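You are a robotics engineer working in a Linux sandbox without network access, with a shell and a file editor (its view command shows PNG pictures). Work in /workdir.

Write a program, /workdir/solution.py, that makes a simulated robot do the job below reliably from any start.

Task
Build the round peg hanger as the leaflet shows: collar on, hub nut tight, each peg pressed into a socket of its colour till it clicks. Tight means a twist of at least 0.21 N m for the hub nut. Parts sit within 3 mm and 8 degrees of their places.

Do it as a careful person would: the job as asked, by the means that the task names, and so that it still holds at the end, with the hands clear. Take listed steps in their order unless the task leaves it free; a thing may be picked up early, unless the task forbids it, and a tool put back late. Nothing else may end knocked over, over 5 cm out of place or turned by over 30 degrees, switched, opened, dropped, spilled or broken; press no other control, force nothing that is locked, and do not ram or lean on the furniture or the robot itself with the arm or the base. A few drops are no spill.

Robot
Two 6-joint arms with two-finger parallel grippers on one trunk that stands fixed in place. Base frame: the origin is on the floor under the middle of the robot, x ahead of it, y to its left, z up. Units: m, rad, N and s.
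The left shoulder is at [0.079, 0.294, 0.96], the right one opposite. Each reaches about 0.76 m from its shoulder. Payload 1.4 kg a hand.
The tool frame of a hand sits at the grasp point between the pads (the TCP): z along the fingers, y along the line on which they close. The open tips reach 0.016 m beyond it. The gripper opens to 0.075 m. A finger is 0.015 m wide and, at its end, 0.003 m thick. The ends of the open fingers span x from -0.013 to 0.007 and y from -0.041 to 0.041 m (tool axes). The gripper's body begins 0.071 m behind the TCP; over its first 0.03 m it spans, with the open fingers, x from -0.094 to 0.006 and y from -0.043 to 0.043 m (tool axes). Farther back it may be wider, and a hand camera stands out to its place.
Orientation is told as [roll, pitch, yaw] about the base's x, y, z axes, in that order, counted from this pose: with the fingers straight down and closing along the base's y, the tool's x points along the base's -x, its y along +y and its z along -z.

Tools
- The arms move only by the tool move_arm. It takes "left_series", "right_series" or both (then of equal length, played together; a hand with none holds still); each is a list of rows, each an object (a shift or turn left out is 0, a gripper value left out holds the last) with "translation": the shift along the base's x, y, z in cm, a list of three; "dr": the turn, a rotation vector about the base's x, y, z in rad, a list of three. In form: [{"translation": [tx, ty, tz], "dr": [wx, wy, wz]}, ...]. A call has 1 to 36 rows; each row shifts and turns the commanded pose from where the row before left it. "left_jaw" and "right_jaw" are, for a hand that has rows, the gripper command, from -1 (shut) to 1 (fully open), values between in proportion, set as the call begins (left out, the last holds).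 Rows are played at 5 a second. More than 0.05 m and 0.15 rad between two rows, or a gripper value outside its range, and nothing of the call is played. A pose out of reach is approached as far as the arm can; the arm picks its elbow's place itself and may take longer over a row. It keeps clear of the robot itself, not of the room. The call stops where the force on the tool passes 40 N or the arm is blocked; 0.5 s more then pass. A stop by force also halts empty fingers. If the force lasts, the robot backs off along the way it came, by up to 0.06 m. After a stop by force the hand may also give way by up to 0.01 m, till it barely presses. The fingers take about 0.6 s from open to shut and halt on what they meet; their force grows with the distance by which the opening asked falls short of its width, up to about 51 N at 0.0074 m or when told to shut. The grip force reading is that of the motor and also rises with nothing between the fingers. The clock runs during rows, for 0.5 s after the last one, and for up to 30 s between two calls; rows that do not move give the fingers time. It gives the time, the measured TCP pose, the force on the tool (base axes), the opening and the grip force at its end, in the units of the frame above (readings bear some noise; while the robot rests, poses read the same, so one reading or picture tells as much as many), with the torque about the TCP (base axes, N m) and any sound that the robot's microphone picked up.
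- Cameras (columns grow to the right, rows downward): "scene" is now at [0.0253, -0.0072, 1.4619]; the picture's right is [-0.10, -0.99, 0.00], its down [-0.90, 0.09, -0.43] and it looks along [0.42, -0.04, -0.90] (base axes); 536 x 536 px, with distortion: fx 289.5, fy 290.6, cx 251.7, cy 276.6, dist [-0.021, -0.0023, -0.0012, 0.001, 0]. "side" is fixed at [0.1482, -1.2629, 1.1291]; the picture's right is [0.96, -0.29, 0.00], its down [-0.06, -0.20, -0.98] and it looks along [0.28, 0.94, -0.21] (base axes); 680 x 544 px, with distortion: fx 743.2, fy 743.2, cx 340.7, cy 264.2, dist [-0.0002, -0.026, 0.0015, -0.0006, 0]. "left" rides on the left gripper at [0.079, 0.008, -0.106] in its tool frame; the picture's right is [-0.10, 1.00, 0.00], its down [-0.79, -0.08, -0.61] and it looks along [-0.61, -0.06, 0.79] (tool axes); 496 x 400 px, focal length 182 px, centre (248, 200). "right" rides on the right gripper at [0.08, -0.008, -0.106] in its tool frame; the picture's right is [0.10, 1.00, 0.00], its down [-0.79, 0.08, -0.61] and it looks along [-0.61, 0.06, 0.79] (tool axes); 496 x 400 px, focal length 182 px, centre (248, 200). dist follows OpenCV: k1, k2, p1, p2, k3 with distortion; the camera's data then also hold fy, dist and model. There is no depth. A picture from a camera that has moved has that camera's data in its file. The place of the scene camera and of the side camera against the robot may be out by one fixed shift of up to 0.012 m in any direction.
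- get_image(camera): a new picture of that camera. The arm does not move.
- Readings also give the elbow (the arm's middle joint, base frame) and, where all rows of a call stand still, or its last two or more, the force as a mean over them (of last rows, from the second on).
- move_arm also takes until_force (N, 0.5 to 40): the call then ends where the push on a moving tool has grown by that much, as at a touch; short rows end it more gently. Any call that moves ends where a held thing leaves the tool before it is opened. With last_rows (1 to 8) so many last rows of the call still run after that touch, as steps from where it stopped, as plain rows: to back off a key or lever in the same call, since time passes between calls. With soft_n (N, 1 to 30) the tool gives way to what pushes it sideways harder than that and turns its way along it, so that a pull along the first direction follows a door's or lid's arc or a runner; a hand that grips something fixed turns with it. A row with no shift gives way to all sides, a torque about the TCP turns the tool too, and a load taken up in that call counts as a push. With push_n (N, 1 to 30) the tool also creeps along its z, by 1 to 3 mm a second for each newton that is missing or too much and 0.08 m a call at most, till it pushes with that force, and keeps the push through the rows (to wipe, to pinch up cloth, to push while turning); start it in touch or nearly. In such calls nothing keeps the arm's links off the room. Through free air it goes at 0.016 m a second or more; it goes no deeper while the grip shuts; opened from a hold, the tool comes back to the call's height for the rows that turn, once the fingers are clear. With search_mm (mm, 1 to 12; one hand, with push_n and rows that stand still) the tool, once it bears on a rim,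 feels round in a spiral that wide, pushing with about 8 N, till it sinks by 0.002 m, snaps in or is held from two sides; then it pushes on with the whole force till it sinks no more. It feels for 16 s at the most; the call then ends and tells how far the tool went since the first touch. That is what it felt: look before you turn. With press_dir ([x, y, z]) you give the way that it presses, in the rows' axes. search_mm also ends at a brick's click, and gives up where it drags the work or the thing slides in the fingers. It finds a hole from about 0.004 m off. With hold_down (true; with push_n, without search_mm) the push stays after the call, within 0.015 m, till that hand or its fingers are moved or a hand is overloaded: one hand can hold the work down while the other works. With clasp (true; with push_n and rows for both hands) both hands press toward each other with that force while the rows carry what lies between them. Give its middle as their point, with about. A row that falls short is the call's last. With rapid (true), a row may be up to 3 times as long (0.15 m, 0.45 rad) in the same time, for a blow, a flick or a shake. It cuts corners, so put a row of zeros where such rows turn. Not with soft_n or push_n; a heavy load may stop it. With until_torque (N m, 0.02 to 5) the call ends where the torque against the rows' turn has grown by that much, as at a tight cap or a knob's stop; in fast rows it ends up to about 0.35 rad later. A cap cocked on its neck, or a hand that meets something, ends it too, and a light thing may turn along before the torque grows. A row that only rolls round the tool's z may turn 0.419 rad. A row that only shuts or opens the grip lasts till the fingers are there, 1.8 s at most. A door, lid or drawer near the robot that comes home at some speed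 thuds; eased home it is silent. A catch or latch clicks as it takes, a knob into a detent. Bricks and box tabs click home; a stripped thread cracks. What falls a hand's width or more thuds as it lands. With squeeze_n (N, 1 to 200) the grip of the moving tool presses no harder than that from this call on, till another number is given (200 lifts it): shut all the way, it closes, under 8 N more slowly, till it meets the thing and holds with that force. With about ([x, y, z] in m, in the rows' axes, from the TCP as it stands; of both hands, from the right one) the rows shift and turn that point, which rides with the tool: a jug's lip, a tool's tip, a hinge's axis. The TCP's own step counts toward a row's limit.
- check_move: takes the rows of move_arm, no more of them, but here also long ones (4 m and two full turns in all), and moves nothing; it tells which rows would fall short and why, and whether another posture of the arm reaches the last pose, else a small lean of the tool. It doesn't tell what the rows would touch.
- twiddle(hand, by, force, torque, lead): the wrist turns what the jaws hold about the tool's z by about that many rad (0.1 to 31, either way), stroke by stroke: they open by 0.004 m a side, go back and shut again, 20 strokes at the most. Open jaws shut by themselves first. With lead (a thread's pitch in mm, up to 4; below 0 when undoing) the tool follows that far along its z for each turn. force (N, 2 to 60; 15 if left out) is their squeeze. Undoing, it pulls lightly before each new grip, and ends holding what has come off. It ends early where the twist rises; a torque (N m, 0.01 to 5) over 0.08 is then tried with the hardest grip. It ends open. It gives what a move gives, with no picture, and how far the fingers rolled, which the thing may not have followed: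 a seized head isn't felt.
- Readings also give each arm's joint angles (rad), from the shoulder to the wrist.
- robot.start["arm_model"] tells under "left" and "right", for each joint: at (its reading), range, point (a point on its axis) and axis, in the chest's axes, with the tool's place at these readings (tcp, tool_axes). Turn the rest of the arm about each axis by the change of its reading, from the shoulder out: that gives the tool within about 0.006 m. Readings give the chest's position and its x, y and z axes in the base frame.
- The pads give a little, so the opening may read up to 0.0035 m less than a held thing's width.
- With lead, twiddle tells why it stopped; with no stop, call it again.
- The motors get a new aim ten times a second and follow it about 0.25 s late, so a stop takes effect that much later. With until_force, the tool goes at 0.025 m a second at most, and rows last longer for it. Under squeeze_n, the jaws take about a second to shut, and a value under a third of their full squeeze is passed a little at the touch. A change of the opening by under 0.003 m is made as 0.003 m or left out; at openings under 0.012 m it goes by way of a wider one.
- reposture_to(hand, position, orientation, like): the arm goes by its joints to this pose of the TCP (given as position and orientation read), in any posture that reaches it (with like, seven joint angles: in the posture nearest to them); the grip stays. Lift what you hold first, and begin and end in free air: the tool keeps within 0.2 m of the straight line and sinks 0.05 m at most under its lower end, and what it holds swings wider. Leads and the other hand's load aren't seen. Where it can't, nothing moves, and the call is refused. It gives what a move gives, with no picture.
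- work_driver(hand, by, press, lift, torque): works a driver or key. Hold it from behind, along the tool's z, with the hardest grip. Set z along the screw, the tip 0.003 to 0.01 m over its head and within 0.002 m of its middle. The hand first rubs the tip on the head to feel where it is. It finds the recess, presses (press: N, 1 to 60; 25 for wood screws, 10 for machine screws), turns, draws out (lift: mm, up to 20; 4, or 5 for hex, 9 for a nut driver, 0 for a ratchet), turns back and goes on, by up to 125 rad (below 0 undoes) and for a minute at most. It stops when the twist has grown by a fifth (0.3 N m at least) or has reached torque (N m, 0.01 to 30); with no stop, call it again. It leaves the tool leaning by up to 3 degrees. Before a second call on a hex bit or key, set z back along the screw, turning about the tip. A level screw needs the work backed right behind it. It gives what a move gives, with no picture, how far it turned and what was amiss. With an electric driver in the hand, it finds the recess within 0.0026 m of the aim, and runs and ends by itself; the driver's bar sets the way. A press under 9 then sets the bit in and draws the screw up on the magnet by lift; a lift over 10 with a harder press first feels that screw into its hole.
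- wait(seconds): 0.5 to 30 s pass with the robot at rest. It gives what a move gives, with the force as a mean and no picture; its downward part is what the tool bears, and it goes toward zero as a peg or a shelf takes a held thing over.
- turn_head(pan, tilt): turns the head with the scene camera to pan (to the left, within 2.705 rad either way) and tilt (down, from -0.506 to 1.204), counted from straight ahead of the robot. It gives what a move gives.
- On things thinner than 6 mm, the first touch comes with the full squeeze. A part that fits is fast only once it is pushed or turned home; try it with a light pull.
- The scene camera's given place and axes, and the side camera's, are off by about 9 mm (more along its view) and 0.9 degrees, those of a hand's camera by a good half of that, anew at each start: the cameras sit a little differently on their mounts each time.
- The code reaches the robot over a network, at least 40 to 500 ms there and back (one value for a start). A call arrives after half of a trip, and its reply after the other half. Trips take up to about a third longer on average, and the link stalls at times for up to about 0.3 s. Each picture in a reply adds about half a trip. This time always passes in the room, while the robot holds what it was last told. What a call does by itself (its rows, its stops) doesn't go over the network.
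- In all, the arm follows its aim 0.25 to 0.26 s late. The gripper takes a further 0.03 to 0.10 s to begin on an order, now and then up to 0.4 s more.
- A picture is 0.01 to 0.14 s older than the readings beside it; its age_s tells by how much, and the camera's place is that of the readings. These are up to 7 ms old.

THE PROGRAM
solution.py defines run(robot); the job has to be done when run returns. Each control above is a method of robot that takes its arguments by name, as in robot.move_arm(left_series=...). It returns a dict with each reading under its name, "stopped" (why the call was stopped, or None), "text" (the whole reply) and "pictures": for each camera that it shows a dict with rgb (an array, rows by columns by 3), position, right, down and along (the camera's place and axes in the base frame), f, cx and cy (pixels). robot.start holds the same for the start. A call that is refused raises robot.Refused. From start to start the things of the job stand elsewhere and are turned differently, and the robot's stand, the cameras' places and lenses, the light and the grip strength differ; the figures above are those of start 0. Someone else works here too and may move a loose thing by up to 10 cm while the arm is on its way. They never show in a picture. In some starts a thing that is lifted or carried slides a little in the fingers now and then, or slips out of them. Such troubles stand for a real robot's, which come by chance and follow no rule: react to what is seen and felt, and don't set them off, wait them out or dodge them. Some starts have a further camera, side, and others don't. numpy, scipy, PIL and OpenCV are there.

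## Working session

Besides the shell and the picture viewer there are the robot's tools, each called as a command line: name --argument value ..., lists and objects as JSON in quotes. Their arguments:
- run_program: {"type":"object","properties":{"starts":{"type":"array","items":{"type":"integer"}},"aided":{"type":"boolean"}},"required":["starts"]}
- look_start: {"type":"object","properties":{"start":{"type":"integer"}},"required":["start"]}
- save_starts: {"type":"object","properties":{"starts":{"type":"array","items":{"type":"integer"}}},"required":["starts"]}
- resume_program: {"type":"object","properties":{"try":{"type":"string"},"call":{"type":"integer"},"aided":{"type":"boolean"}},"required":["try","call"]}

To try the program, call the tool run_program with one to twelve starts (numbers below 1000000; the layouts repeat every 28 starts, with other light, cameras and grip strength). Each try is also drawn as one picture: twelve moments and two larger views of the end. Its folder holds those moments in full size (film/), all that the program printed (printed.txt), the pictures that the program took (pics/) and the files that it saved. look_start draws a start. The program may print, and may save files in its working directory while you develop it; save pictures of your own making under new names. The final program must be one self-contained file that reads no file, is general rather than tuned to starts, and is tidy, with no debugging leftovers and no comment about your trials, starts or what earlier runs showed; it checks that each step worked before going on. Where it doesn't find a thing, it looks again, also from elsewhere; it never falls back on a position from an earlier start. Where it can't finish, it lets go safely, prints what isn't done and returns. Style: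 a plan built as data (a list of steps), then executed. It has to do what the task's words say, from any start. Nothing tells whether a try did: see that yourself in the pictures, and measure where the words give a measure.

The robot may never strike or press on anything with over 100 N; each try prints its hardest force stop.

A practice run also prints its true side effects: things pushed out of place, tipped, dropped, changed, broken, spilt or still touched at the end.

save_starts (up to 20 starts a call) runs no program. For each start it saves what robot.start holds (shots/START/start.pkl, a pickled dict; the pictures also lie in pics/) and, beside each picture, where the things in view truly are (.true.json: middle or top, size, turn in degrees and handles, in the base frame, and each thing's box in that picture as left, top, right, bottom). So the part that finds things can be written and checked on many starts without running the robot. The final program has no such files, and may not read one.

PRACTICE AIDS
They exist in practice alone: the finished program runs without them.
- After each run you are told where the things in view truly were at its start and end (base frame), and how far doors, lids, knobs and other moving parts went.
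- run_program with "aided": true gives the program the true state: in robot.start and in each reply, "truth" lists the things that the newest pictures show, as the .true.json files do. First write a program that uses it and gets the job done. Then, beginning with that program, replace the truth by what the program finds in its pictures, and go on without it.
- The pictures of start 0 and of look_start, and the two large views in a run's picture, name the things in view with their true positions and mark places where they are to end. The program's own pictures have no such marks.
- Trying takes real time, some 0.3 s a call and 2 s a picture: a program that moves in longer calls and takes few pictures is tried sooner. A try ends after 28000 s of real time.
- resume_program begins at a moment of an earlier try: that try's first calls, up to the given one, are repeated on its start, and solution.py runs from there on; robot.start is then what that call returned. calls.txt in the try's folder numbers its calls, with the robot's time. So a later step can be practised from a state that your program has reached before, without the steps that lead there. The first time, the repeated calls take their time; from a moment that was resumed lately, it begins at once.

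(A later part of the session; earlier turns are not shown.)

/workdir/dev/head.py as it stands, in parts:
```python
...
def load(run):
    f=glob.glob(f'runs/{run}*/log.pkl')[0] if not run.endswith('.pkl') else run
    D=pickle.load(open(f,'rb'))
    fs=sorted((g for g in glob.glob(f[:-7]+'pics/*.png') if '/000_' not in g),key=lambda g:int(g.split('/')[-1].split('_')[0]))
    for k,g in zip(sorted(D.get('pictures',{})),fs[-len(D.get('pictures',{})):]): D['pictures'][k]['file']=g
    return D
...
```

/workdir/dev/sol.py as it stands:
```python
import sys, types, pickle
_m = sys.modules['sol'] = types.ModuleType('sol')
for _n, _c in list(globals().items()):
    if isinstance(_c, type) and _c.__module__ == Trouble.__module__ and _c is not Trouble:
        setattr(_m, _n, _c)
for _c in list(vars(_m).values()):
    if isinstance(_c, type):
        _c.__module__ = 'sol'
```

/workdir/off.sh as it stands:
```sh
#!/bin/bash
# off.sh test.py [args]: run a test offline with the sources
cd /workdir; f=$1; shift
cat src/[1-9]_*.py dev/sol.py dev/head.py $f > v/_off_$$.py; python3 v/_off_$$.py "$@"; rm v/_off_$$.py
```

```bash
cd /workdir && cat src/6_plan.py src/7_job.py src/9_run.py src/debug.py dev/head.py
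```

```text
# ---------------------------------------------------------------- choosing how to hold a part

TILTS = np.radians(np.r_[-180:-50:10, -50:70:5, 70:180:10])
BACKDROP_X = 0.178


def hold_at(height, face, tilt, pad):
    """The tool's pose in a part's frame, with a point of the pads on the part's axis."""
    return up(height) @ rz(face) @ ry(-np.asarray(tilt)) @ DOWN @ shift(-pad)


def holds_of(shape):
    """The ways to hold a part, and how awkward each one is in itself."""
    pad, face, tilt = grid(range(len(shape.pads)), shape.faces, TILTS).T
    return (hold_at(shape.grip_z, face, tilt, shape.pads[pad.astype(int)]),
            np.minimum(0.5 * ((tilt - shape.easy_tilt) / 0.6) ** 2, 3) + (face != 0) + 4 * pad)


def pinch(margin, least, wanted):
    """A cost that is nothing with a wide margin, 1 with the least one and endless beyond."""
    return np.where(margin < least, np.inf, ramp(margin, wanted, least) ** 2)


def box_gap(ends, points):
    return np.maximum(ends[0] - points, points - ends[1]).max(-1)


plate_gap = partial(box_gap, PLATE_ENDS)


def body_gap(arm, points):
    """How far points of a hand are from the robot's base and from the other arm."""
    columns = [np.maximum(norm(points[..., :2] - arm_base(hand)[:2], axis=-1) - COLUMN_RADIUS * (1 if hand == arm.hand else 2),
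                          points[..., 2] - COLUMN_Z) for hand in SIDE]
    return np.min(columns + [plate_gap(points)], axis=0)


class Room:
    """What a hand has to keep clear of."""

    def __init__(self, work, without=None):
        self.bench = work.bench
        balls = [apply(work.bench, BENCH_BALLS), apply(work.frame('wheel'), WHEEL_BALLS)]
        balls += [apply(work.where(part), part.shape.balls) for part in work.parts if part.on in ('bench', 'wheel') and part is not without]
        self.balls, self.tops = cKDTree(np.vstack(balls)), np.array([some[some[:, 2].argmax()] for some in balls])

    def gaps(self, points):
        """For points in the base frame, the gap to the things around and the one to the top below."""
        P = apply(inv(self.bench), points)
        x, _, z = np.moveaxis(P, -1, 0)
        things = self.balls.query(points, distance_upper_bound=0.04)[0] - BALL
        backdrop = np.maximum(BACKDROP_X - x, (z - 0.06 - 1.5 * (x - BACKDROP_X)) / 1.8)
        return np.minimum(things, backdrop), z - floor_at(P)

    def cost(self, arm, T, opening, force=0.0, rise=0.03):
        """How tight it is for an arm to stand at each of these tool poses, to press there and to rise from there."""
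        shape, T = T.shape[:-2], T.reshape(-1, 4, 4)
        q, spare = arm.motors(T)
        cost = (pinch(np.minimum(spare, arm.motors(up(rise) @ T)[1]), 0.003, 0.04)
                + pinch(np.minimum(q - LOW, HIGH - q).min(1), 0.1, 0.35))
        ok = np.flatnonzero(cost < np.inf)
        hand = hand_points(arm.hand, opening)
        pressing = q[ok] + arm.give(q[ok], force, np.array([0, 0, 0.03]))
        cost[ok] += (2 * pinch(body_gap(arm, apply(forward(arm.hand, pressing), hand)).min(1), 0.002, 0.03)
                     + pinch(np.minimum(pressing - LOW, HIGH - pressing).min(1), 0.03, 0.1))
        ok = np.flatnonzero(cost < np.inf)
        things, floor = self.gaps(apply(T[ok], hand))
        floor = (floor - 0.004 * (hand[:, 2] < -0.02)).min(1)
        things = np.minimum(things.min(1), box_gap(BODY_ENDS, apply(inv(T[ok]), self.tops)).min(1) - BALL / 2)
        cost[ok] += (2 * ramp(things, 0.018, 0.0015) ** 2 + ramp(floor, 0.003, 0.0005) ** 2
                     + 80 * pinch(np.minimum(things, floor + 0.001), -0.004, 0.0015))
        for failed in arm.failed_at:
            cost += 3 * ramp(norm(apply(T, hand[::9]) - apply(failed, hand[::9]), axis=2).mean(1), 0.04, 0.01)
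        return cost.reshape(shape)

    def view_cost(self, eyes, spot, earlier):
        """How badly a spot shows from each of these places: hidden, from too steep or too flat, or as in an earlier sight."""
        ends = apply(self.bench, disc(0.012, 0.004, 0.016, *spot[:2], sides=4) + [0, 0, floor_at(spot)])
        lines = eyes[:, None] - ends
        lines /= norm(lines, axis=2, keepdims=True)
        points = ends[:, None] + lines[:, :, None] * np.arange(0.004, 0.18, 0.008)[:, None]
        hidden = (np.min([*self.gaps(points), plate_gap(points)], axis=0) < 0).any(2)
        cost = 6 * hidden.mean(1) + ((np.arccos(lines[:, 0, 2]) - 0.65) / 0.4) ** 2
        for sight in earlier:
            line = (self.bench @ inv(sight.poses[0]))[:3, 3] - ends[0]
            cost += 5 * ramp(lines[:, 0] @ line / norm(line), 0.3, 1)
        return cost

    def best_spins(self, arm, shape, places, holds, force=0.0, watched=True):
        """For each place of a part and each hold: the least cost over the turns that leave the part alike, and that turn."""
        places = np.array(places)
        T = places[:, None, None] @ shape.spins[:, None] @ holds
        cost = self.cost(arm, T, shape.opening, force)
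        if watched:
            ok = np.nonzero(cost < np.inf)
            eyes, spots = apply(T[ok], CAMERA[arm.hand]), apply(places, shape.middle / 2)[ok[0]]
            line = eyes + (spots - eyes) * np.linspace(0, 0.75, 16)[:, None, None]
            cost[ok] += 2 * ramp(np.minimum(self.gaps(line)[0], plate_gap(line)).min(0), 0.005, -0.003)
        return cost.min(1), shape.spins[cost.argmin(1)]


# ---------------------------------------------------------------- getting about and seeing

SAFE_Z, SAFE_RADIUS = 0.12, 0.25
POOR_FIT, FAIR_FIT = 0.33, 0.45


class Station:
    """The robot at the work: moves its arms about and keeps the model of the work true to its pictures."""

    def __init__(self, robot):
        self.robot, self.work = robot, Work()
        self.arms = [Arm(robot, hand) for hand in SIDE]
        self.active, self.aimed_at, self.sights, self.seen_from_head = None, None, [], None

    def held(self, arm):
        return next((part for part in self.work.parts if part.on is arm), None)

    def raised(self, arm, T):
        """Tool poses lifted till the hand and what it holds pass over everything on the bench."""
        part = self.held(arm)
        points = np.vstack([hand_points(arm.hand, arm.opening)] + ([apply(part.pose, part.shape.balls)] if part else []))
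        lowest = apply(T, points)[..., 2].min(-1) - BALL
        return up(np.maximum(self.work.bench[2, 3] + SAFE_Z - lowest, 0)) @ T

    def way_out(self, arm, T):
        """The way from a tool pose to where the hand can swing freely: up, and if need be away from the arm's column."""
        T = self.raised(arm, T)
        out = (T[:3, 3] - arm_base(arm.hand)) * [1, 1, 0]
        return [T] + [shift(out * (SAFE_RADIUS / norm(out) - 1)) @ T] * int(norm(out) < SAFE_RADIUS - 0.01)

    def fly(self, arm, T, opening=None):
        """Up, across and down to a tool pose, with the other arm out of the way."""
        if self.active is not arm:
            self.park()
        self.active = arm
        if not arm.in_step:
            self.rise(arm)
        out, back = [arm.tool()] + self.way_out(arm, arm.tool()), self.way_out(arm, T)[::-1] + [T]
        path = ([arm.line(A, B, 0.04) for A, B in zip(out, out[1:])] + [self.raised(arm, arm.line(out[-1], back[0], 0.04, straight=False))]
                + [arm.line(A, B, 0.03) for A, B in zip(back, back[1:])])
        arm.follow(np.vstack(path), opening)

    def rise(self, arm):
        arm.travel(self.way_out(arm, arm.tool()), step=0.02)
        if not arm.in_step:
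            arm.jump(arm.tool())

    def rest_pose(self, arm):
        return shift(arm_base(arm.hand)) @ rz(0.85 * SIDE[arm.hand]) @ shift([0.28, 0, 0.02]) @ DOWN

    def park(self):
        if self.active:
            self.fly(self.active, self.rest_pose(self.active))
        self.active = None

    def glance(self, arm, part=None):
        """Takes a picture from a hand and lays the model over it; if that fits badly, it seeks the camera and the wheel anew."""
        view, fair = arm.view(), []
        for searches in range(3):
            sight = Sight(self.work, view, arm.mount @ inv(arm.tool()) @ self.work.bench, [part] if part else [], arm)
            sight.balance()
            if searches or not arm.checked:
                sight.seek_camera()
                sight.balance()
            if searches > 1:
                sight.seek_wheel(0.12)
            sight.fit(WIDE_REACHES)
            jump = sight.tool()[:3, 3] - arm.tool()[:3, 3]
            note('look', searches, sight.found.astype(int), sight.sought.astype(int), 'jump', jump * 1000, 'wheel', untwist(sight.poses[1])[[0, 1, 5]] * 1000, *([untwist(inv(part.pose) @ sight.poses[2]) * 1000] if part else []))  # DEV
            keep(sight)  # DEV
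            if sight.sound(0.55, 0.4) and norm(jump) < (0.03 if arm.checked and not sight.sound(0.7, 0.6) else 0.06):
                return sight
            fair += [sight] * (sight.sound(0.45, 0.25) and bool(norm(jump) < 0.012))
        if fair:
            return fair[0]
        raise Trouble('the %s camera does not make out the work' % arm.hand)

    def look(self, arm, part=None):
        """Corrects by a picture where a hand and the wheel are."""
        sight = self.glance(arm, part)
        arm.correct(sight.tool())
        self.work.wheel = sight.poses[1]
        return sight

    def look_from_above(self):
        """A picture from the head with the arms out of the way; it tells where the wheel is."""
        self.park()
        for searches in range(2):
            view = View(self.robot.get_image(camera='scene')['pictures']['scene'])
            sight = Sight(self.work, view, self.seen_from_head)
            sight.balance()
            if searches:
                sight.seek_wheel(0.13)
            sight.fit((3, 2, 2, 2), wheel=0.005)
            note('head', sight.found.astype(int), sight.sought.astype(int), 'wheel', untwist(sight.poses[1])[[0, 1, 5]] * 1000)  # DEV
            keep(sight)  # DEV
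            if sight.support(1) > 0.35:
                self.work.wheel = sight.poses[1]
                return sight
        raise Trouble('the wheel is not in sight')

    def look_toward(self, spot, distance, arms, earlier=()):
        """Looks at a spot of the bench from the pose that best shows it between the fingers."""
        yaw, tilt = grid(circle(24), np.radians(np.arange(-50, 51, 10))).T
        room, choices = Room(self.work), []
        for arm in arms:
            aimed = self.work.bench @ shift(spot) @ hold_at(0, yaw, tilt, distance * inv(arm.mount)[:3, 2])
            poses = self.raised(arm, aimed)
            cost = (room.cost(arm, poses, FULL_OPENING, rise=0) + room.view_cost((poses @ inv(arm.mount))[:, :3, 3], np.array(spot), earlier)
                    + ((poses - aimed)[:, 2, 3] / 0.04) ** 2 + 0.5 * tilt ** 2 + 0.1 * arm.motors(poses)[0][:, 5] ** 2)
            choices.append((cost.min() + 0.5 * (arm is not self.active), arm, poses[cost.argmin()]))
        cost, arm, self.aimed_at = min(choices, key=lambda choice: choice[0])
        if cost == np.inf:
            raise Trouble('no hand can look there')
        self.fly(arm, self.aimed_at, FULL_OPENING)
        if not arm.checked:
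            arm.find_mount()
        return self.look(arm)

    def survey(self):
        """Finds the work from the head, then checks each hand against it. An error that both hands share is the head's."""
        self.work = Work()
        for arm in self.arms:
            arm.jump(self.rest_pose(arm))
        for pan, tilt in ((0, 1.05), (-0.35, 0.95), (0.35, 0.95), (0, 0.75)):
            self.robot.turn_head(pan=pan, tilt=tilt)
            view = View(self.robot.get_image(camera='scene')['pictures']['scene'])
            sight = self.work.find_bench(view)
            keep(sight)  # DEV
            if min(sight.support(0), sight.support(1)) > 0.35:
                break
        else:
            raise Trouble('the wheel and its mat are not in sight')
        seen = view.told @ sight.poses[0]
        self.work.bench = shift(seen[:3, 3]) @ rz(np.arctan2(seen[1, 0], seen[0, 0]))
        self.work.wheel, self.seen_from_head = sight.poses[1], sight.poses[0]
        self.work.read_racks(sight)
        note('bench', untwist(self.work.bench) * 1000, ''.join(p.kind[0] for p in self.work.parts))  # DEV
        self.sights = [sight] + [self.look_toward([0, 0.2 * SIDE[arm.hand], 0], 0.2, [arm]) for arm in self.arms[::-1]]
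        shared = np.mean([arm.offset for arm in self.arms], axis=0)
        self.work.bench = shift(-shared) @ self.work.bench
        for arm in self.arms:
            arm.offset = arm.offset - shared

    def examine(self, part, spot):
        """Looks closely for a loose part at a spot or beside it, and then from another side."""
        for _ in range(2):
            sights = [self.look_toward(spot, 0.12, self.arms)]
            spots = [spot] + [seen for seen in likely_spots(sights, part.kind)[:2] if 0.015 < norm(seen - spot) < 0.15]
            guess = max((make_out(sights, part.shape, near) for near in spots), key=fit_of)
            spot, aimed = apply(guess.pose, part.shape.middle), spot
            note('find', part.kind, aimed[:2] * 1000, 'fit %.2f' % guess.fit, spot * 1000, 'axis', guess.pose[:3, 2] * 100)  # DEV
            if guess.fit < FAIR_FIT or norm(spot - aimed) < 0.04:
                break
        for _ in range(2 if guess.fit > POOR_FIT else 0):
            sights.append(self.look_toward(spot, 0.12, self.arms, sights))
            both = make_out([sights[0], sights[-1]], part.shape, spot)
            note('find', part.kind, aimed[:2] * 1000, 'fit %.2f' % both.fit, apply(both.pose, part.shape.middle) * 1000, 'axis', both.pose[:3, 2] * 100, 'two')  # DEV
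            if both.fit > guess.fit - 0.2:
                return both
        return Guess(guess.fit - 0.25, guess.pose)

    def find(self, part):
        """Finds a loose part: by the latest pictures, else by new ones from the head and from all over the bench."""
        tried, best = [], Guess(0, None)
        for area in [None, 'all'] + list(grid([-0.08, 0.08], [0, 0.2, -0.2, 0.38, -0.38], [0])):
            if area is not None:
                self.sights = [self.look_from_above() if isinstance(area, str) else self.look_toward(area, 0.2, self.arms)]
            fresh = [spot for spot in likely_spots(self.sights, part.kind) if all(norm(spot - old) > 0.02 for old in tried)]
            for spot in fresh[:2]:
                tried.append(spot)
                best = max(best, self.examine(part, spot), key=fit_of)
                if best.fit > FAIR_FIT + (part.kind != 'nut') * max(0.2 - 0.04 * len(tried), 0):
                    part.doubts = int(part.shape.leans(best.pose))
                    return part.put('bench', best.pose)
        raise Trouble('the %s part is nowhere to be seen' % part.kind)
PLAN = ([('finding the work', Job.survey, ()),
         ('collar on', Job.mount, ('collar', 1)),
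         ('hub nut on', Job.mount, ('nut', 1)),
         ('hub nut tight', Job.tighten, ())]
        + [('%s peg %d' % (colour, count), Job.mount, (colour, count))
           for colour in COLOURS for count in range(1, 1 + sum(name == colour for name, _ in SOCKETS))]
        + [('hands clear', Job.park, ())])
ATTEMPTS = 6


def attempt(job, name, step, arguments):
    """Does a step, with a fresh start after each trouble. Tells whether it got done."""
    note('==', name)  # DEV
    for tries in range(ATTEMPTS):
        try:
            if tries:
                job.recover()
            step(job, *arguments)
            return True
        except (Trouble, job.robot.Refused) as trouble:
            note('TROUBLE', trouble)  # DEV
            continue  # DEV
            print('%s: %s' % (name, trouble))
    return False


def run(robot):
    job = Job(robot)
    job = Exp(robot) if "Exp" in globals() else job  # DEV
    for number, entry in enumerate(PLAN):
        if not attempt(job, *entry):
            attempt(job, 'letting go', Job.give_up, ())
            print('Not done: ' + ', '.join(name for name, _, _ in PLAN[number:]))
            return
    print('The hanger is built.')
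import pickle, copy, time, sys
np.set_printoptions(precision=1, suppress=True, linewidth=250)
DBG = dict(calls=0, t=0.0, pics=0, sights=[], moves=[], lines=[], t0=time.time())


def note(*a):
    DBG['lines'].append('%3d %5.0f ' % (DBG['calls'], DBG['t']) + ' '.join(str(x) for x in a))


def keep(sight):
    view, sight.view = sight.view, None
    DBG['sights'].append((DBG['calls'], view.number, pickle.dumps(sight)))
    sight.view = view


def _state(self):
    return {k: v for k, v in self.__dict__.items() if k not in ('robot', 'reply', 'sights')}


Arm.__getstate__ = _state
Job.__getstate__ = _state
_view_init = View.__init__


def _init(self, picture):
    _view_init(self, picture)
    self.number = picture.get('number')


View.__init__ = _init
DBG['pictures'] = {}


class Spy:
    def __init__(self, robot):
        self._r, self.start, self.Refused = robot, robot.start, robot.Refused

    def __getattr__(self, name):
        def call(**k):
            DBG['calls'] += 1
            r = getattr(self._r, name)(**k)
            DBG['t'] = r.get('t', DBG['t'])
            for p in (r.get('pictures') or {}).values():
                p['number'] = DBG['calls']
                DBG['pictures'][DBG['calls']] = {a: b for a, b in p.items() if a != 'rgb'}
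            if 'truth' in r:
                DBG.setdefault('truth', {})[DBG['calls']] = r['truth']
            extra = {a: b for a, b in r.items() if a not in self.start and 'mean force' not in a and a != 'taken' and a != 'stops so far' and 'allow a turn' not in a and a not in ('truth',)}
            if extra and name != 'check_move':
                note('reply', name, extra)
            return r
        return call


_play = Arm.play


def _logged(self, aims, opening=None, check=False):
    q0, a0 = self.q.copy(), self.aim.copy()
    try:
        _play(self, aims, opening, check)
    finally:
        DBG['moves'].append(dict(call=DBG['calls'], hand=self.hand, q0=q0, a0=a0, aims=np.array(aims), q=self.q.copy(), width=self.width, who=sys._getframe(1).f_code.co_name,
                                 lag=self.lag.copy(), force=self.reply[self.hand + '_wrist_force'], torque=self.reply[self.hand + '_ft_torque'], t=self.reply['t']))


Arm.play = _logged
_run = run


def run(robot):
    try:
        _run(Spy(robot))
    finally:
        open('notes.txt', 'w').write('\n'.join(DBG['lines']) + '\n')
        pickle.dump({k: v for k, v in DBG.items()}, open('log.pkl', 'wb'))
        print('calls', DBG['calls'], 'sim s', DBG['t'], 'real s', round(time.time() - DBG['t0']))
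import pickle,json,time,glob,sys
from PIL import Image
np.set_printoptions(precision=2,suppress=True,linewidth=220)
C=json.load(open('dev/centres.json'))
def truth(s):
    T={}
    for f in glob.glob(f'shots/{s}/pics/*.true.json'):
        d=json.load(open(f))
        for t in (d if isinstance(d,list) else d.get('things',d)):
            if 'hub' in t['name']: T[t['name'][4:]]=np.array(t['centre'])
    return T
COL=[dict(r='red',b='blue',w='white',y='yellow')[c] for c in 'yyyrrrybbbrbwwwwww']
def centre(s): return np.array([C[str(s%28)][0]-.005,C[str(s%28)][1],.748])
def note(*a): print(*a)
def keep(s): pass
def load(run):
    f=glob.glob(f'runs/{run}*/log.pkl')[0] if not run.endswith('.pkl') else run
    D=pickle.load(open(f,'rb'))
    fs=sorted((g for g in glob.glob(f[:-7]+'pics/*.png') if '/000_' not in g),key=lambda g:int(g.split('/')[-1].split('_')[0]))
    for k,g in zip(sorted(D.get('pictures',{})),fs[-len(D.get('pictures',{})):]): D['pictures'][k]['file']=g
    return D
def rgb_of(p): return cv2.imdecode(p['png'],1) if 'png' in p else np.array(Image.open(p['file']).convert('RGB'))
def picture(D,n):
    p=dict(D['pictures'][n]); p['rgb']=rgb_of(p); return p
def sights(D,want=None):
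    out=[]
    for call,n,s in D['sights']:
        if want is not None and n not in want: continue
        s=pickle.loads(s); s.number=n
        for p in s.work.parts: p.shape=SHAPES[p.kind]
        if n in D['pictures']:
            s.view=View(picture(D,n)); s.balance()
            out.append(s)
    return out
def draw(s,scale=2,crop=None,edges=True):
    im=cv2.resize(np.clip(s.view.rgb,0,255).astype(np.uint8),None,fx=scale,fy=scale,interpolation=cv2.INTER_CUBIC)
    if edges:
        P,n,i,o,ow=s.paint().edges(2.5)
        for u,v in (s.view.pixels(P)+.5)*scale-.5: im[int(round(v)),int(round(u))]=(255,0,255)
    if crop is not None:
        l,t,r,b=[int(c*scale) for c in crop]; im=im[max(t,0):b,max(l,0):r]
    return im
def sheet(ims,out,cols):
    h=max(i.shape[0] for i in ims); w=max(i.shape[1] for i in ims)
    W=np.zeros((h*((len(ims)+cols-1)//cols),w*cols,3),np.uint8)
    for k,im in enumerate(ims): W[k//cols*h:k//cols*h+im.shape[0],k%cols*w:k%cols*w+im.shape[1]]=im
    Image.fromarray(W).save(out)
def scatter(sets,xr,yr,title='',size=330,step=10,ystep=None):
    im=np.full((size,size,3),255,np.uint8)
    f=lambda x,y:(int((x-xr[0])/(xr[1]-xr[0])*size),int(size-(y-yr[0])/(yr[1]-yr[0])*size))
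    ystep=ystep or step
    for x in np.arange(np.ceil(xr[0]/step),xr[1]/step)*step: cv2.line(im,f(x,yr[0]),f(x,yr[1]),(120,)*3 if abs(x)<1e-9 else (225,)*3)
    for y in np.arange(np.ceil(yr[0]/ystep),yr[1]/ystep)*ystep: cv2.line(im,f(xr[0],y),f(xr[1],y),(120,)*3 if abs(y)<1e-9 else (225,)*3)
    for (xs,ys),c in zip(sets,[(220,0,0),(0,0,220),(0,150,0),(200,120,0),(150,0,150),(0,150,150)]*3):
        for x,y in zip(xs,ys): cv2.circle(im,f(x,y),1,c,-1)
    cv2.putText(im,title,(4,14),0,.45,(0,0,0)); cv2.rectangle(im,(0,0),(size-1,size-1),(0,0,0))
    return im
def revive(blob,pic):
    s=pickle.loads(blob); s.view=View({**pic,'rgb':rgb_of(pic)})
    for p in s.work.parts: p.shape=SHAPES[p.kind]
    s.balance(); return s
```

```bash
cd /workdir && cat src/2_shapes.py && cat st.py n.sh && cat v/i3.py
```

```text
# ---------------------------------------------------------------- the kit and the hand, as convex solids

def disc(radius, z0, z1, x=0.0, y=0.0, sides=16):
    rim = np.tile(circle(sides), 2)
    return np.column_stack([x + radius * np.cos(rim), y + radius * np.sin(rim), np.repeat([z0, z1], sides)])


def box(x0, x1, y0, y1, z0, z1):
    return grid([x0, x1], [y0, y1], [z0, z1])


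# Both the bench's frame and the wheel's lie on the mat, in the middle of their thing.
MAT_X, MAT_Y, TABLE_Z, RACK_Z = 0.149, 0.379, -0.008, 0.012
HUB_Z, SOCKET_Z, STUD_Z, THREAD_PITCH = 0.012, 0.0155, 0.0435, 0.00125
RING_HEIGHT, STEM, THREAD_START = 0.016, 0.010, 0.035
SNUG_Z = HUB_Z + RING_HEIGHT
RACK_ROWS = (-0.075, 0.005, 0.085)
RACK_HOLES = shift(grid(RACK_ROWS, [-0.332, -0.277, -0.222, 0.222, 0.277, 0.332], [RACK_Z]))
COLOURS = ('white', 'red', 'yellow', 'blue')
SOCKETS = ([(COLOURS[1 + i % 3], shift(apply(rz(a), [0.128, 0, SOCKET_Z]))) for i, a in enumerate(circle(12))]
           + [('white', shift(apply(rz(a + np.pi / 6), [0.068, 0, SOCKET_Z]))) for a in circle(6)])
# Every place on the wheel, with the kind of part that belongs there.
SEATS = [('collar', up(HUB_Z)), ('nut', up(THREAD_START))] + SOCKETS

BENCH = ([('wood', box(-MAT_X - 0.025, MAT_X + 0.03, -MAT_Y - 0.05, MAT_Y + 0.03, TABLE_Z, TABLE_Z)),
          ('mat', box(-MAT_X, MAT_X, -MAT_Y, MAT_Y, 0, 0))]
         + [('wood', box(x - 0.0118, x + 0.0118, s * 0.2003, s * 0.3537, 0, RACK_Z)) for s in (1, -1) for x in RACK_ROWS])
RIM_PIECE = np.vstack([apply(rz(a), grid([0.1246, 0.132], [0], [0, 0.0102])) for a in circle(36)[:2]])
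WHEEL = ([('teal', apply(rz(a), RIM_PIECE)) for a in circle(36)]
         + [('teal', apply(rz(a + np.pi / 6), box(0, 0.128, -0.0031, 0.0031, 0, 0.010))) for a in circle(6)]
         + [('teal', disc(0.0177, 0, HUB_Z, sides=24))]
         + [('teal', disc(0.0089, 0, 0.0145, *T[:2, 3])) for _, T in SOCKETS]
         + [(colour, disc(0.0092, 0.0148, SOCKET_Z, *T[:2, 3])) for colour, T in SOCKETS]
         + [('hole', disc(0.0032, SOCKET_Z, SOCKET_Z, *T[:2, 3], sides=10)) for _, T in SOCKETS])
STUD = [[('teal', disc(0.004, HUB_Z, 0.026, sides=12))], [('steel', disc(0.004, SNUG_Z, STUD_Z, sides=12))]]

# For keeping clear, things are filled with balls of this radius.
BALL = 0.007
BENCH_BALLS = np.vstack([grid([x - 0.005, x + 0.005], s * np.arange(0.206, 0.35, 0.006), [RACK_Z - BALL])
                         for s in (1, -1) for x in RACK_ROWS])
WHEEL_BALLS = np.vstack([apply(rz(circle(120)), [0.128, 0, 0.004]), grid([0], [0], np.arange(0.005, STUD_Z - 0.004, 0.004))]
                        + [apply(rz(a + np.pi / 6), grid(np.arange(0.006, 0.128, 0.006), [0], [0.003])) for a in circle(6)]
                        + [disc(0.003, SOCKET_Z - BALL, 0, *T[:2, 3], sides=4) for _, T in SOCKETS])


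def floor_at(P):
    """The height of the mat or the table under points of the bench."""
    return np.where((np.abs(P[..., 0]) < MAT_X + 0.002) & (np.abs(P[..., 1]) < MAT_Y + 0.002), 0, TABLE_Z)


class Peg:
    """A peg about the seat of its flange. Its stem points down z and its legs spread along y."""
    opening, widths, clicks, patience = 0.036, (0.008, 0.026), True, 2
    pads = np.array([[-0.003, 0, 0], [0.003, 0, 0.012]])
    tip = np.array([0, 0, -STEM])
    spins = rz(circle(2))
    easy_tilt = np.radians(18)
    core, surround = 0.004, 0.05
    faces = [0, np.pi / 2]
    # Turns in which it may be found, and in which it may be laid down.
    found_in = np.array([rz(a) @ ry(np.pi / 2) @ rz(face) for face in faces for a in circle(36)])
    laid_in = found_in[:36:3]

    def __init__(self, colour):
        size = 1.25 if colour == 'white' else 1.0
        legs = [[(s * 0.0066, 0.033), (s * 0.0098, 0.0045), (s * 0.008, 0.0045), (0, 0.036)] for s in (1, -1)]
        head = [(s * y, z) for s in (1, -1) for y, z in ((0.0036, 0.060), (0.0066, 0.0445), (0.0066, 0.033))]
        slabs = [size * np.array([[x, y, z] for x in (-0.0058, 0.0058) for y, z in side]) for side in legs + [head]]
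        pieces = [disc(0.0028, -STEM, 0, sides=10), disc(0.0062, 0, 0.002, sides=12), disc(0.002, 0, 0.035 * size, sides=6)]
        self.material, self.body = colour, [(colour, points) for points in pieces + slabs]
        self.top, self.grip_z, self.middle = 0.060 * size, 0.048 * size, np.array([0, 0, 0.027 * size])
        self.balls = np.vstack([grid([0], [0], np.linspace(-0.004, self.top - 0.005, 14)),
                                grid([0], [-0.004 * size, 0.004 * size], np.linspace(0.006, 0.02, 3))])

    def solids(self, eye, sunk):
        return self.body[1:] if sunk else self.body

    def entry(self, place):
        """How far above its place the part begins to go in."""
        return STEM

    def leans(self, T):
        """Whether a loose part may be propped on something, so that its tilt is in doubt."""
        return False

    def favour(self, T):
        """How much likelier than others a loose pose is, on the scale of a picture's fit."""
        return -0.1 * abs(T[2, 2])


class Ring:
    """The collar or the nut, about the middle of its underside."""
    opening, widths, clicks, patience = 0.042, (0.022, 0.033), False, 1
    pads = np.array([[0, 0, 0.007], [0, 0, 0.010]])
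    tip = np.zeros(3)
    easy_tilt = np.radians(15)
    core, surround = 0.009, 0.022
    top, grip_z, middle = RING_HEIGHT, 0.011, np.array([0, 0, RING_HEIGHT / 2])
    faces = [0]
    laid_in = np.array([np.eye(4)] + [rz(a) @ ry(np.pi / 2) for a in circle(12)])

    def __init__(self, material, radius, boss):
        self.material, self.boss = material, boss
        self.spins = rz(circle(36))
        tilts = (0.45, 0.85, np.pi / 2) + (2.6,) * (boss > 0)
        self.found_in = np.array([np.eye(4)] + [rz(a) @ ry(tilt) for a in circle(12) for tilt in tilts] + [DOWN] * (boss > 0))
        if not boss:
            self.spins = np.vstack([self.spins, self.spins @ up(RING_HEIGHT) @ DOWN])
        self.drums = [(0.009, 0, boss)] * (boss > 0) + [(radius, boss, RING_HEIGHT)]
        self.balls = disc(radius - BALL, BALL, RING_HEIGHT - BALL, sides=8)

    def solids(self, eye, sunk):
        solids = []
        for radius, z0, z1 in self.drums[::1 if eye[2] > self.boss else -1]:
            solids.append((self.material, disc(radius, z0, z1, sides=24)))
            solids += [('face', disc(radius, z, z, sides=24)) for z, shows in ((z0, eye[2] < z0), (z1, eye[2] > z1)) if shows]
        ends = [z for z, shows in ((0, eye[2] < 0), (RING_HEIGHT, eye[2] > RING_HEIGHT)) if shows and not sunk]
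        return solids + [('hole', disc(0.0043, z, z, sides=12)) for z in ends]

    def entry(self, place):
        return STUD_Z - place[2, 3]

    def leans(self, T):
        beside_mat = floor_at(apply(T, self.middle)) < floor_at(apply(T, disc(0.018, 0, RING_HEIGHT))).max()
        return bool(beside_mat or 0.25 < abs(T[2, 2]) < 0.9999)

    def favour(self, T):
        return 0.07 * (T[2, 2] > 0.9999 and not self.leans(T)) - 0.04 * (self.boss > 0 and T[2, 2] < -0.3)


SHAPES = {'collar': Ring('black', 0.015, 0), 'nut': Ring('orange', 0.014, 0.005), **{colour: Peg(colour) for colour in COLOURS}}

# Sections of a finger: z, front x, back x, thickness.
FINGER = np.array([[15.5, 5.5, 3.5, 0.2], [12, 7, -3.7, 1.4], [2, 7, -12.8, 3.4], [-12, 7, -22.2, 5.6],
                   [-26, 7, -30.1, 11.1], [-40, 7, -41, 17.1], [-54, 7, -55, 22.8], [-60, 7, -85, 23]]) / 1000
HAND_BODY = [('unknown', box(-0.094, 0.009, -0.08, 0.08, -0.1, -0.050))]
CAMERA = {hand: np.array([0.079, 0.008 * side, -0.106]) for hand, side in SIDE.items()}
BODY_ENDS = np.array([[-0.094, -0.044, -0.16], [0.006, 0.044, -0.068]])
FULL_OPENING = 0.075
# The robot's own base: the corners of its plate, and the columns that bear the arms.
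PLATE_ENDS, COLUMN_RADIUS, COLUMN_Z = np.array([[-0.3, -0.434, 0.79], [0.166, 0.434, 0.861]]), 0.07, 1.1
PLATE = [('unknown', grid(*(PLATE_ENDS + [[0], [0.008]]).T))]


def finger_sections(width):
    """Triangles across each finger, from the tip back."""
    return np.array([[[[x, s * (width / 2 + y), z] for x, y in ((front, thick), (front, -0.001), (back, -0.001))]
                      for z, front, back, thick in FINGER] for s in (1, -1)])


def finger_solids(width):
    return [('hand', np.vstack(cuts[i:i + 2])) for cuts in finger_sections(width) for i in range(len(cuts) - 1)]


def hand_points(hand, width):
    """Points on the outside of the fingers, the gripper's body and the camera."""
    cuts = finger_sections(width)
    cuts = np.concatenate([cuts, (cuts[:, 1:] + cuts[:, :-1]) / 2], 1)
    fingers = np.vstack([cuts[:, :, 1], *np.linspace(cuts[:, :, 0], cuts[:, :, 2], 4)]).reshape(-1, 3)
    body = np.vstack([grid(np.linspace(-0.094, 0.006, 10), spread(0.044, 0.011), [-0.068]), disc(0.043, -0.1, -0.16, -0.054, sides=8)])
    slides = grid([-0.06, -0.045, -0.03], [-width / 2 - 0.027, width / 2 + 0.027], [-0.074])
    boom = grid([0.025, 0.04, 0.055], [0], [-0.1])
    camera = CAMERA[hand] + apply(ry(-0.66), lattice(0.0115, 0.0115, 0.0115, 0.0115))
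    return np.vstack([fingers, body, slides, boom, camera])


# st.py runs... : one line for each part that was carried
import sys,re,glob
for r in sys.argv[1:]:
  for f in sorted(glob.glob(f'/workdir/runs/{r}*/notes.txt')):
    print('#',f.split('/')[3]); out=''
    for l in open(f):
        w=re.sub(r'[\[\],]',' ',l).split()
        if len(w)<3: continue
        k=w[2]
        if k=='way':
            print(out) if out else 0; out='%s %s%s t%s c%s>%s '%(w[0],w[3][:3],w[4][0].upper(),w[w.index('tilt')+1],w[6],w[w.index('tilt')-1])
        elif k=='off': x,y,z=map(float,w[3:6]); out+=('(%.0f,%.0f,%.1f)'%(x,y,z) if z<1 else '.')
        elif k=='wiggle': out+='W'
        elif k=='press': out+=' P%d%s'%(float(w[3]),'S' if 'snap' in l else '')
        elif k=='pressed': out+='=%s '%w[5]
        elif k=='seat': out+=' h%s/%s'%(w[6],w[8])
        elif k=='in' and float(w[5])-float(w[4])>.1: out+=' slid%s/%s(%s)'%(w[4],w[5],','.join(w[6:9]))
        elif k=='TROUBLE': out+=' !'+('stop'+w[w.index('N')-1]+'N' if 'limit at' in l else ' '.join(w[3:])[-34:])
        elif k=='find': out+=' find'+w[7]
    print(out)
#!/bin/bash
# n.sh run from to [grep -v pattern]: the notes between two calls
awk -v a=$2 -v b=$3 '$1>=a && $1<=b' /workdir/runs/$1*/notes.txt | grep -v -E "${4:-zzzz}" | sed 's/  */ /g; s/\[ /[/g; s/; the commanded.*//; s/(the readings.*//' | cut -c1-${W:-170}
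import re
def note(*a): pass
R=[]
for d in sorted(glob.glob('runs/025_start*'))+sorted(glob.glob('runs/022_start14*')):
    D=load(d+'/log.pkl'); L=int(d.split('start')[1]); last={n:b for c,n,b in D['sights'] if n is not None}; new=False
    for l in D['lines']:
        w=l.split()
        if len(w)<3: continue
        if w[2]=='way': new=w[3] in COLOURS
        if w[2]=='in' and new:
            new=False; n=int(w[0]); s=revive(last[n],D['pictures'][n]); s.balance(); p=[p for p in s.work.parts if p.on is s.arm][0]
            B=shift(centre(L))@inv(s.poses[0])@s.arm.mount; mid=apply(B@p.pose,[0,0,(p.shape.top-STEM)/2]); t=min(D['truth'][n],key=lambda t:norm(np.array(t['centre'])-mid)); e=np.array(t['centre'])-mid
            hub=[x for x in D['truth'][n] if 'collar' in x['name']]
            if norm(e)>.01 or not hub: continue
            e-=np.array(hub[0]['centre'])-apply(shift(centre(L))@s.poses[1],[0,0,.02])
            sh=lattice(0,.004,0,.00025); F=np.array([match_shape(*s.alone(p.shape,s.arm.mount@ry(a)@p.pose),s.arm.mount,sh) for a in spread(.075,.015)]); i,j=np.unravel_index(F.argmax(),F.shape)
            R.append((int(d[-3:]),n,p.kind=='white',*(B[:3,:3].T@e*1000),sh[j,1]*1000,spread(.075,.015)[i]*57,F.max(),F[:,16].max(),t['tilt']))
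    del D
R=np.array(R); np.save('v/i3.npy',R); print(len(R))
for nm,S in (('white',R[R[:,2]==1]),('col',R[R[:,2]==0])):
    print(nm,'std ey',S[:,4].std(),'std dy',S[:,6].std(),'corr',np.corrcoef(S[:,4],S[:,6])[0,1],'slope',np.polyfit(S[:,6],S[:,4],1),'std diff',(S[:,4]-S[:,6]).std(),'| ex',S[:,3].mean(),S[:,3].std(),'pitch',S[:,7].mean(),S[:,7].std(),np.corrcoef(S[:,3],S[:,7])[0,1])
for r in R[np.maximum(abs(R[:,4]),abs(R[:,6]))>1.6]: print(r)
```

```bash
cd /workdir && python3 st.py 025_start210; ls runs/025_start210*
```

```text
# 025_start210
 find0.81 find0.84
16 colR t20 c1.5>0 ..(0,-0,-4.6) P3(-0,1,-31.6)=-0.1  h-0.8/0.51 find0.15 find0.78 find0.66
50 nutR t10 c2.9>None  find0.94 find0.95
77 nutR t0 c0.6>1  !nut part is no longer where it was h2.6/0.05 find0.94 find0.93
92 nutR t0 c0.3>1 ...(-1,-1,-5.7) P3(-0,-0,-8.0)=0.5  h-0.6/0.74
234 whiL t25 c0.3>19 ..(0,-0,-0.6) P14S h0.8/0.67
258 whiL t20 c0.0>14 ..(0,-1,-0.8) P14S h1.2/0.45
282 whiR t10 c0.3>15 .....(2,1,-1.1) P14S h3.6/0.61
313 whiR t10 c0.0>18 ....(1,0,-1.3) P14S h3.2/0.40
340 whiR t5 c0.2>17 ....(1,1,-1.4) P14S h2.4/0.57
367 whiL t5 c0.5>16 ..(-2,0,-0.9) P14S h2.0/0.66
393 redL t30 c0.1>2 ..(1,-1,-0.7) P14S h0.8/0.73
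417 redL t5 c0.1>5 ..(-0,-0,-1.0) P14S h1.2/0.68
441 redR t20 c1.3>11 ..(0,1,-0.6) P14(0,1,-1.0)=9.  P20(-0,0,-1.6)=8.4  P26S h0.8/0.79
472 redL t25 c2.3>8 .(0,0,-0.4) P20S h4.4/0.01
497 yelR t20 c0.3>3 ...(-1,-0,-0.8) P14S h1.2/0.66
525 yelR t5 c0.1>12 ..(1,1,-0.4) P14S h1.6/0.74
548 yelR t15 c0.5>6 ..(1,0,-1.4) P14S h0.8/0.66
571 yelR t0 c0.9>9  slid0.44/0.58(-14.2,6.,245.).(-0,0,-1.6) P14S h-0.8/0.66
594 bluR t20 c0.0>13 ..(0,1,-0.9) P14S h1.2/0.70
617 bluL t20 c0.3>4 .(0,-0,-1.3) P14S h1.2/0.64
640 bluR t5 c0.6>10  slid0.37/0.50(-2.,4.,215.)..(0,1,-2.3) P14S h0.8/0.62
669 bluL t15 c2.6>7 .(-1,0,-1.3) P14S h0.0/0.68
calls.txt
film
film.png
log.pkl
notes.txt
pics
printed.txt
solution.py
```

```bash
cd /workdir && ./n.sh 025_start210 340 700 "look|nudge|off|in hand|grip" ; tail -30 runs/025_start210*/printed.txt | cut -c1-200
```

```text
340 570 seat white 18 high 3.2 fit 0.40
340 570 == white peg 5
340 570 way white right cost 0.2 [85. -222. 12.] to wheel 17 tilt 5 hold [-3. 0. 60.3]
364 594 reply move_arm {'heard': 'snap'}
364 594 press 14.0 snap [1.0, -0.5, 2.2]
367 596 seat white 17 high 2.4 fit 0.57
367 596 == white peg 6
367 596 way white left cost 0.5 [85. 222. 12.] to wheel 16 tilt 5 hold [-3. 0. 60.3]
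390 626 reply move_arm {'heard': 'snap'}
390 626 press 14.0 snap [3.1, -3.4, 3.8]
393 628 seat white 16 high 2.0 fit 0.66
393 628 == red peg 1
393 628 way red left cost 0.1 [5. 277. 12.] to wheel 2 tilt 30 hold [-2.6 0. 46.5]
414 653 reply move_arm {'heard': 'snap'}
414 653 press 14.0 snap [1.7, -0.5, 1.1]
417 655 seat red 2 high 0.8 fit 0.73
417 655 == red peg 2
417 655 way red left cost 0.1 [-75. 277. 12.] to wheel 5 tilt 5 hold [-3. 0. 47.7]
438 680 reply move_arm {'heard': 'snap'}
438 680 press 14.0 snap [-0.6, 0.2, 2.7]
441 682 seat red 5 high 1.2 fit 0.68
441 682 == red peg 3
441 682 way red right cost 1.3 [-75. 222. 12.] to wheel 11 tilt 20 hold [-0. -2.8 47. ]
463 714 press 14.0 [-3.8, -0.9, 12.5]
464 714 pressed [0.3 0.7 9. ]
466 717 press 20.0 [-1.5, 1.0, 10.5]
467 717 pressed [-0.1 0.2 8.4]
469 719 reply move_arm {'heard': 'snap', 'stopped in row 6 (right hand)': 'the force on the tool passed its limit at 56 N 
469 719 press 26.0 snap [1.0, -1.1, 2.9]
472 722 seat red 11 high 0.8 fit 0.79
472 722 == red peg 4
472 722 way red left cost 2.3 [-75. 332. 12.] to wheel 8 tilt 25 hold [-2.7 0. 49.3]
494 754 reply move_arm {'heard': 'snap'}
494 754 press 20.0 snap [6.1, -4.9, 1.9]
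497 756 seat red 8 high 4.4 fit 0.01
497 756 == yellow peg 1
497 756 way yellow right cost 0.3 [5. -332. 12.] to wheel 3 tilt 20 hold [-2.8 0. 47. ]
522 789 reply move_arm {'heard': 'snap'}
522 789 press 14.0 snap [-2.8, -2.1, 1.1]
525 791 seat yellow 3 high 1.2 fit 0.66
525 791 == yellow peg 2
525 791 way yellow right cost 0.1 [-75. -332. 12.] to wheel 12 tilt 5 hold [-3. 0. 47.7]
545 817 reply move_arm {'heard': 'snap'}
545 817 press 14.0 snap [1.8, -0.2, 3.0]
548 819 seat yellow 12 high 1.6 fit 0.74
548 819 == yellow peg 3
548 819 way yellow right cost 0.5 [-75. -277. 12.] to wheel 6 tilt 15 hold [-2.9 0. 48.8]
568 843 reply move_arm {'heard': 'snap'}
568 843 press 14.0 snap [-3.6, -3.8, 0.1]
571 846 seat yellow 6 high 0.8 fit 0.66
571 846 == yellow peg 4
571 846 way yellow right cost 0.9 [-75. -222. 12.] to wheel 9 tilt 0 hold [-3. 0. 48.]
591 870 reply move_arm {'heard': 'snap'}
591 870 press 14.0 snap [-1.6, -0.1, 3.7]
594 873 seat yellow 9 high -0.8 fit 0.66
594 873 == blue peg 1
594 873 way blue right cost 0.0 [5. -222. 12.] to wheel 13 tilt 20 hold [-2.8 0. 47. ]
614 896 reply move_arm {'heard': 'snap'}
614 896 press 14.0 snap [0.4, 0.1, 1.9]
617 898 seat blue 13 high 1.2 fit 0.70
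617 898 == blue peg 2
617 898 way blue left cost 0.3 [5. 222. 12.] to wheel 4 tilt 20 hold [-2.8 0. 47. ]
637 925 reply move_arm {'heard': 'snap', 'stopped in row 8 (left hand)': 'the force on the tool passed its limit at 40 N 
637 925 press 14.0 snap [0.4, 0.1, 1.4]
640 928 seat blue 4 high 1.2 fit 0.64
640 928 == blue peg 3
640 928 way blue right cost 0.6 [5. -277. 12.] to wheel 10 tilt 5 hold [-3. 0. 48.3]
666 959 reply move_arm {'heard': 'snap'}
666 959 press 14.0 snap [0.3, 0.5, 1.1]
669 961 seat blue 10 high 0.8 fit 0.62
669 961 == blue peg 4
669 961 way blue left cost 2.6 [5. 332. 12.] to wheel 7 tilt 15 hold [-0. -2.9 48.8]
690 994 reply move_arm {'heard': 'snap'}
690 994 press 14.0 snap [-0.5, -1.3, 2.9]
693 996 seat blue 7 high 0.0 fit 0.68
693 996 == hands clear
The hanger is built.
calls 694 sim s 1002.9 real s 1766
```

```bash
cd /workdir && cat > v/e1.py <<'E'
def note(*a): pass
D=load('025_start210')
last=None
for n in sorted(D['truth']):
    for t in D['truth'][n]:
        c=np.array(t['centre'])
        if abs(c[0]-.264)<.015 and abs(c[1]+.014)<.015 and c[2]<.82:
            s=(t['name'],tuple(np.round(c,4)),t.get('tilt'),t.get('turn'))
            if s!=last: print(n,s)
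            last=s
E
./off.sh v/e1.py | head -50; grep -i -E "limit|stopped" runs/025_start210*/notes.txt | cut -c1-250; cat v/show.py
```

```text
498 ('large hanger peg', (np.float64(0.262), np.float64(-0.011), np.float64(0.799)), 5, None)
506 ('large hanger peg', (np.float64(0.263), np.float64(-0.011), np.float64(0.799)), 5, None)
517 ('large hanger peg', (np.float64(0.263), np.float64(-0.012), np.float64(0.799)), 5, None)
519 ('large hanger peg', (np.float64(0.263), np.float64(-0.012), np.float64(0.799)), 4, None)
545 ('large hanger peg', (np.float64(0.263), np.float64(-0.012), np.float64(0.799)), 3, None)
563 ('large hanger peg', (np.float64(0.263), np.float64(-0.013), np.float64(0.799)), 3, None)
589 ('large hanger peg', (np.float64(0.263), np.float64(-0.013), np.float64(0.799)), 2, None)
607 ('large hanger peg', (np.float64(0.264), np.float64(-0.013), np.float64(0.799)), 2, None)
663 ('large hanger peg', (np.float64(0.264), np.float64(-0.013), np.float64(0.799)), 1, None)
666 ('large hanger peg', (np.float64(0.264), np.float64(-0.014), np.float64(0.799)), 1, None)
469   719 reply move_arm {'heard': 'snap', 'stopped in row 6 (right hand)': 'the force on the tool passed its limit at 56 N (the readings are from after the stop); the commanded pose is now the measured one'}
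637   925 reply move_arm {'heard': 'snap', 'stopped in row 8 (left hand)': 'the force on the tool passed its limit at 40 N (the readings are from after the stop); the commanded pose is now the measured one'}
# show.py run radius_mm cols calls... : crops round the held part (or the TCP) with the model's outline
D=load(sys.argv[1]); rad=float(sys.argv[2])/1000; cols=int(sys.argv[3]); last={n:b for c,n,b in D['sights']}; ims=[]; size=1280//cols
for n in map(int,sys.argv[4:]):
    n=min((k for k in last if k is not None and k>=n)); s=revive(last[n],D['pictures'][n]); part=[p for p in s.work.parts if s.arm is not None and p.on is s.arm]
    if rad>0 and s.arm is not None:
        w=s.view.window(apply(s.arm.mount@part[0].pose,part[0].shape.middle*.5) if part else apply(s.arm.mount,np.array([0,0,.02])),rad)
    else: w=s.view
    k=size/w.w; im=cv2.resize(np.clip(w.rgb*110/max(np.median(w.rgb),60),0,255).astype(np.uint8),None,fx=k,fy=k,interpolation=cv2.INTER_CUBIC)
    things=[(a,T,[0] if b or a[0][0] not in('hand','unknown') else []) for a,T,b in s.scene(s.poses)[0]]
    for u,v in (w.pixels(Painting(w,things).edges(2)[0])+.5)*k-.5: im[int(round(v)),int(round(u))]=(255,0,255) if rad<=0 else (255,255,255)
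    cv2.putText(im,'%d'%n,(1,11),0,.45,(255,255,0)); ims.append(im)
sheet(ims,'v/a.png',cols)
```

```bash
cd /workdir && cat > v/e1.py <<'E'
def note(*a): pass
D=load('025_start210')
last=None
for n in sorted(D['truth']):
    if n<385: continue
    for t in D['truth'][n]:
        c=np.array(t['centre'])
        if t['name'].startswith('large') and abs(c[0]-.268)<.03 and abs(c[1]+.014)<.03 and c[2]<.83:
            s=' '.join(str(v) for k,v in t.items() if k not in('box','size'))
            if s!=last: print(n,s)
            last=s
print(t)
E
./off.sh v/e1.py | head -50; ./n.sh 025_start210 472 498
```

```text
385 large hanger peg [0.284, -0.019, 0.812] -90.0 0 [0.77, 0.855]
386 large hanger peg [0.284, -0.018, 0.812] -90.0 0 [0.77, 0.855]
387 large hanger peg [0.282, -0.016, 0.805] -90.0 2 [0.762, 0.848]
390 large hanger peg [0.282, -0.016, 0.797] -90.0 0 [0.754, 0.839]
466 large hanger peg [0.283, -0.016, 0.797] -90.0 0 [0.754, 0.839]
494 large hanger peg [0.282, -0.014, 0.797] -90.0 2 [0.754, 0.84]
495 large hanger peg [0.281, -0.009, 0.798] -80.0 9 [0.753, 0.842]
496 large hanger peg [0.279, -0.01, 0.822] -80.0 10 [0.778, 0.866]
497 large hanger peg [0.279, -0.01, 0.822] -80.0 10 [0.778, 0.867]
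498 large hanger peg [0.262, -0.011, 0.799] -82.0 5 [0.755, 0.842]
506 large hanger peg [0.263, -0.011, 0.799] -82.0 5 [0.755, 0.842]
517 large hanger peg [0.263, -0.012, 0.799] -82.0 5 [0.755, 0.842]
519 large hanger peg [0.263, -0.012, 0.799] -82.0 4 [0.755, 0.842]
545 large hanger peg [0.263, -0.012, 0.799] -82.0 3 [0.755, 0.842]
563 large hanger peg [0.263, -0.013, 0.799] -82.0 3 [0.755, 0.842]
568 large hanger peg [0.263, -0.013, 0.799] -82.0 3 [0.756, 0.842]
589 large hanger peg [0.263, -0.013, 0.799] -82.0 2 [0.756, 0.842]
607 large hanger peg [0.264, -0.013, 0.799] -82.0 2 [0.756, 0.842]
663 large hanger peg [0.264, -0.013, 0.799] -82.0 1 [0.756, 0.842]
666 large hanger peg [0.264, -0.014, 0.799] -82.0 1 [0.756, 0.842]
687 large hanger peg [0.264, -0.014, 0.799] -82.0 1 [0.756, 0.841]
{'name': 'large hanger peg', 'centre': [0.382, -0.014, 0.797], 'size': [0.025, 0.015, 0.085], 'yaw': -91.0, 'tilt': 0, 'foot_top_z': [0.754, 0.839]}
472 722 look 0 [360 374] [401 465] jump [0.2 0.1 -0.7] wheel [1.3 0.6 0.2]
472 722 seat red 11 high 0.8 fit 0.79
472 722 == red peg 4
472 722 way red left cost 2.3 [-75. 332. 12.] to wheel 8 tilt 25 hold [-2.7 0. 49.3]
477 734 look 0 [272 318] [323 374] jump [-5.2 -4.1 -1.9] wheel [2. 0.8 0.8]
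479 735 look 0 [253 251] [314 284] jump [0.3 -0. 0.2] wheel [1.7 0.6 -0.6]
481 737 nudge [-1.5 0.4 0.8] -> [-1.3 0.1 0.3]
483 739 look 0 [233 194] [293 215] jump [-0.1 0.3 0.2] wheel [1.7 0.7 0.3]
483 739 grip width 12.9 [1.3 -0.2 0.2 3.9 -6.7 -1.2]
486 744 look 0 [636 292] [755 368] jump [17. 2. -5.6] wheel [1.7 0.4 0.3]
488 747 look 0 [537 185] [613 264] jump [0.8 -1.5 1. ] wheel [1.7 0.2 0.6]
488 747 in hand 0.17 0.16 [-15.4 -8.5 495. ]
490 748 look 0 [525 184] [582 260] jump [-0.1 -0.2 -0.2] wheel [1.7 0.3 2.4]
490 748 off [1.8 -1.8 3.8] lean [0.2 0. ]
492 750 look 0 [502 186] [551 256] jump [-0.4 -0.3 0.2] wheel [1.8 0.1 0.7]
492 750 off [0.1 0.1 -0.4] lean [0.6 -0.5]
494 754 reply move_arm {'heard': 'snap'}
494 754 press 20.0 snap [6.1, -4.9, 1.9]
497 756 look 0 [547 46] [616 231] jump [-0.2 0.3 -0.8] wheel [0.2 2.9 -26.5]
497 756 look 1 [547 46] [616 231] jump [-0.2 0.3 -0.8] wheel [0.2 2.9 -26.5]
497 756 look 2 [549 80] [619 221] jump [-0.2 0.5 -0.9] wheel [2.2 10.4 -2.8]
497 756 seat red 8 high 4.4 fit 0.01
497 756 == yellow peg 1
497 756 way yellow right cost 0.3 [5. -332. 12.] to wheel 3 tilt 20 hold [-2.8 0. 47. ]
```

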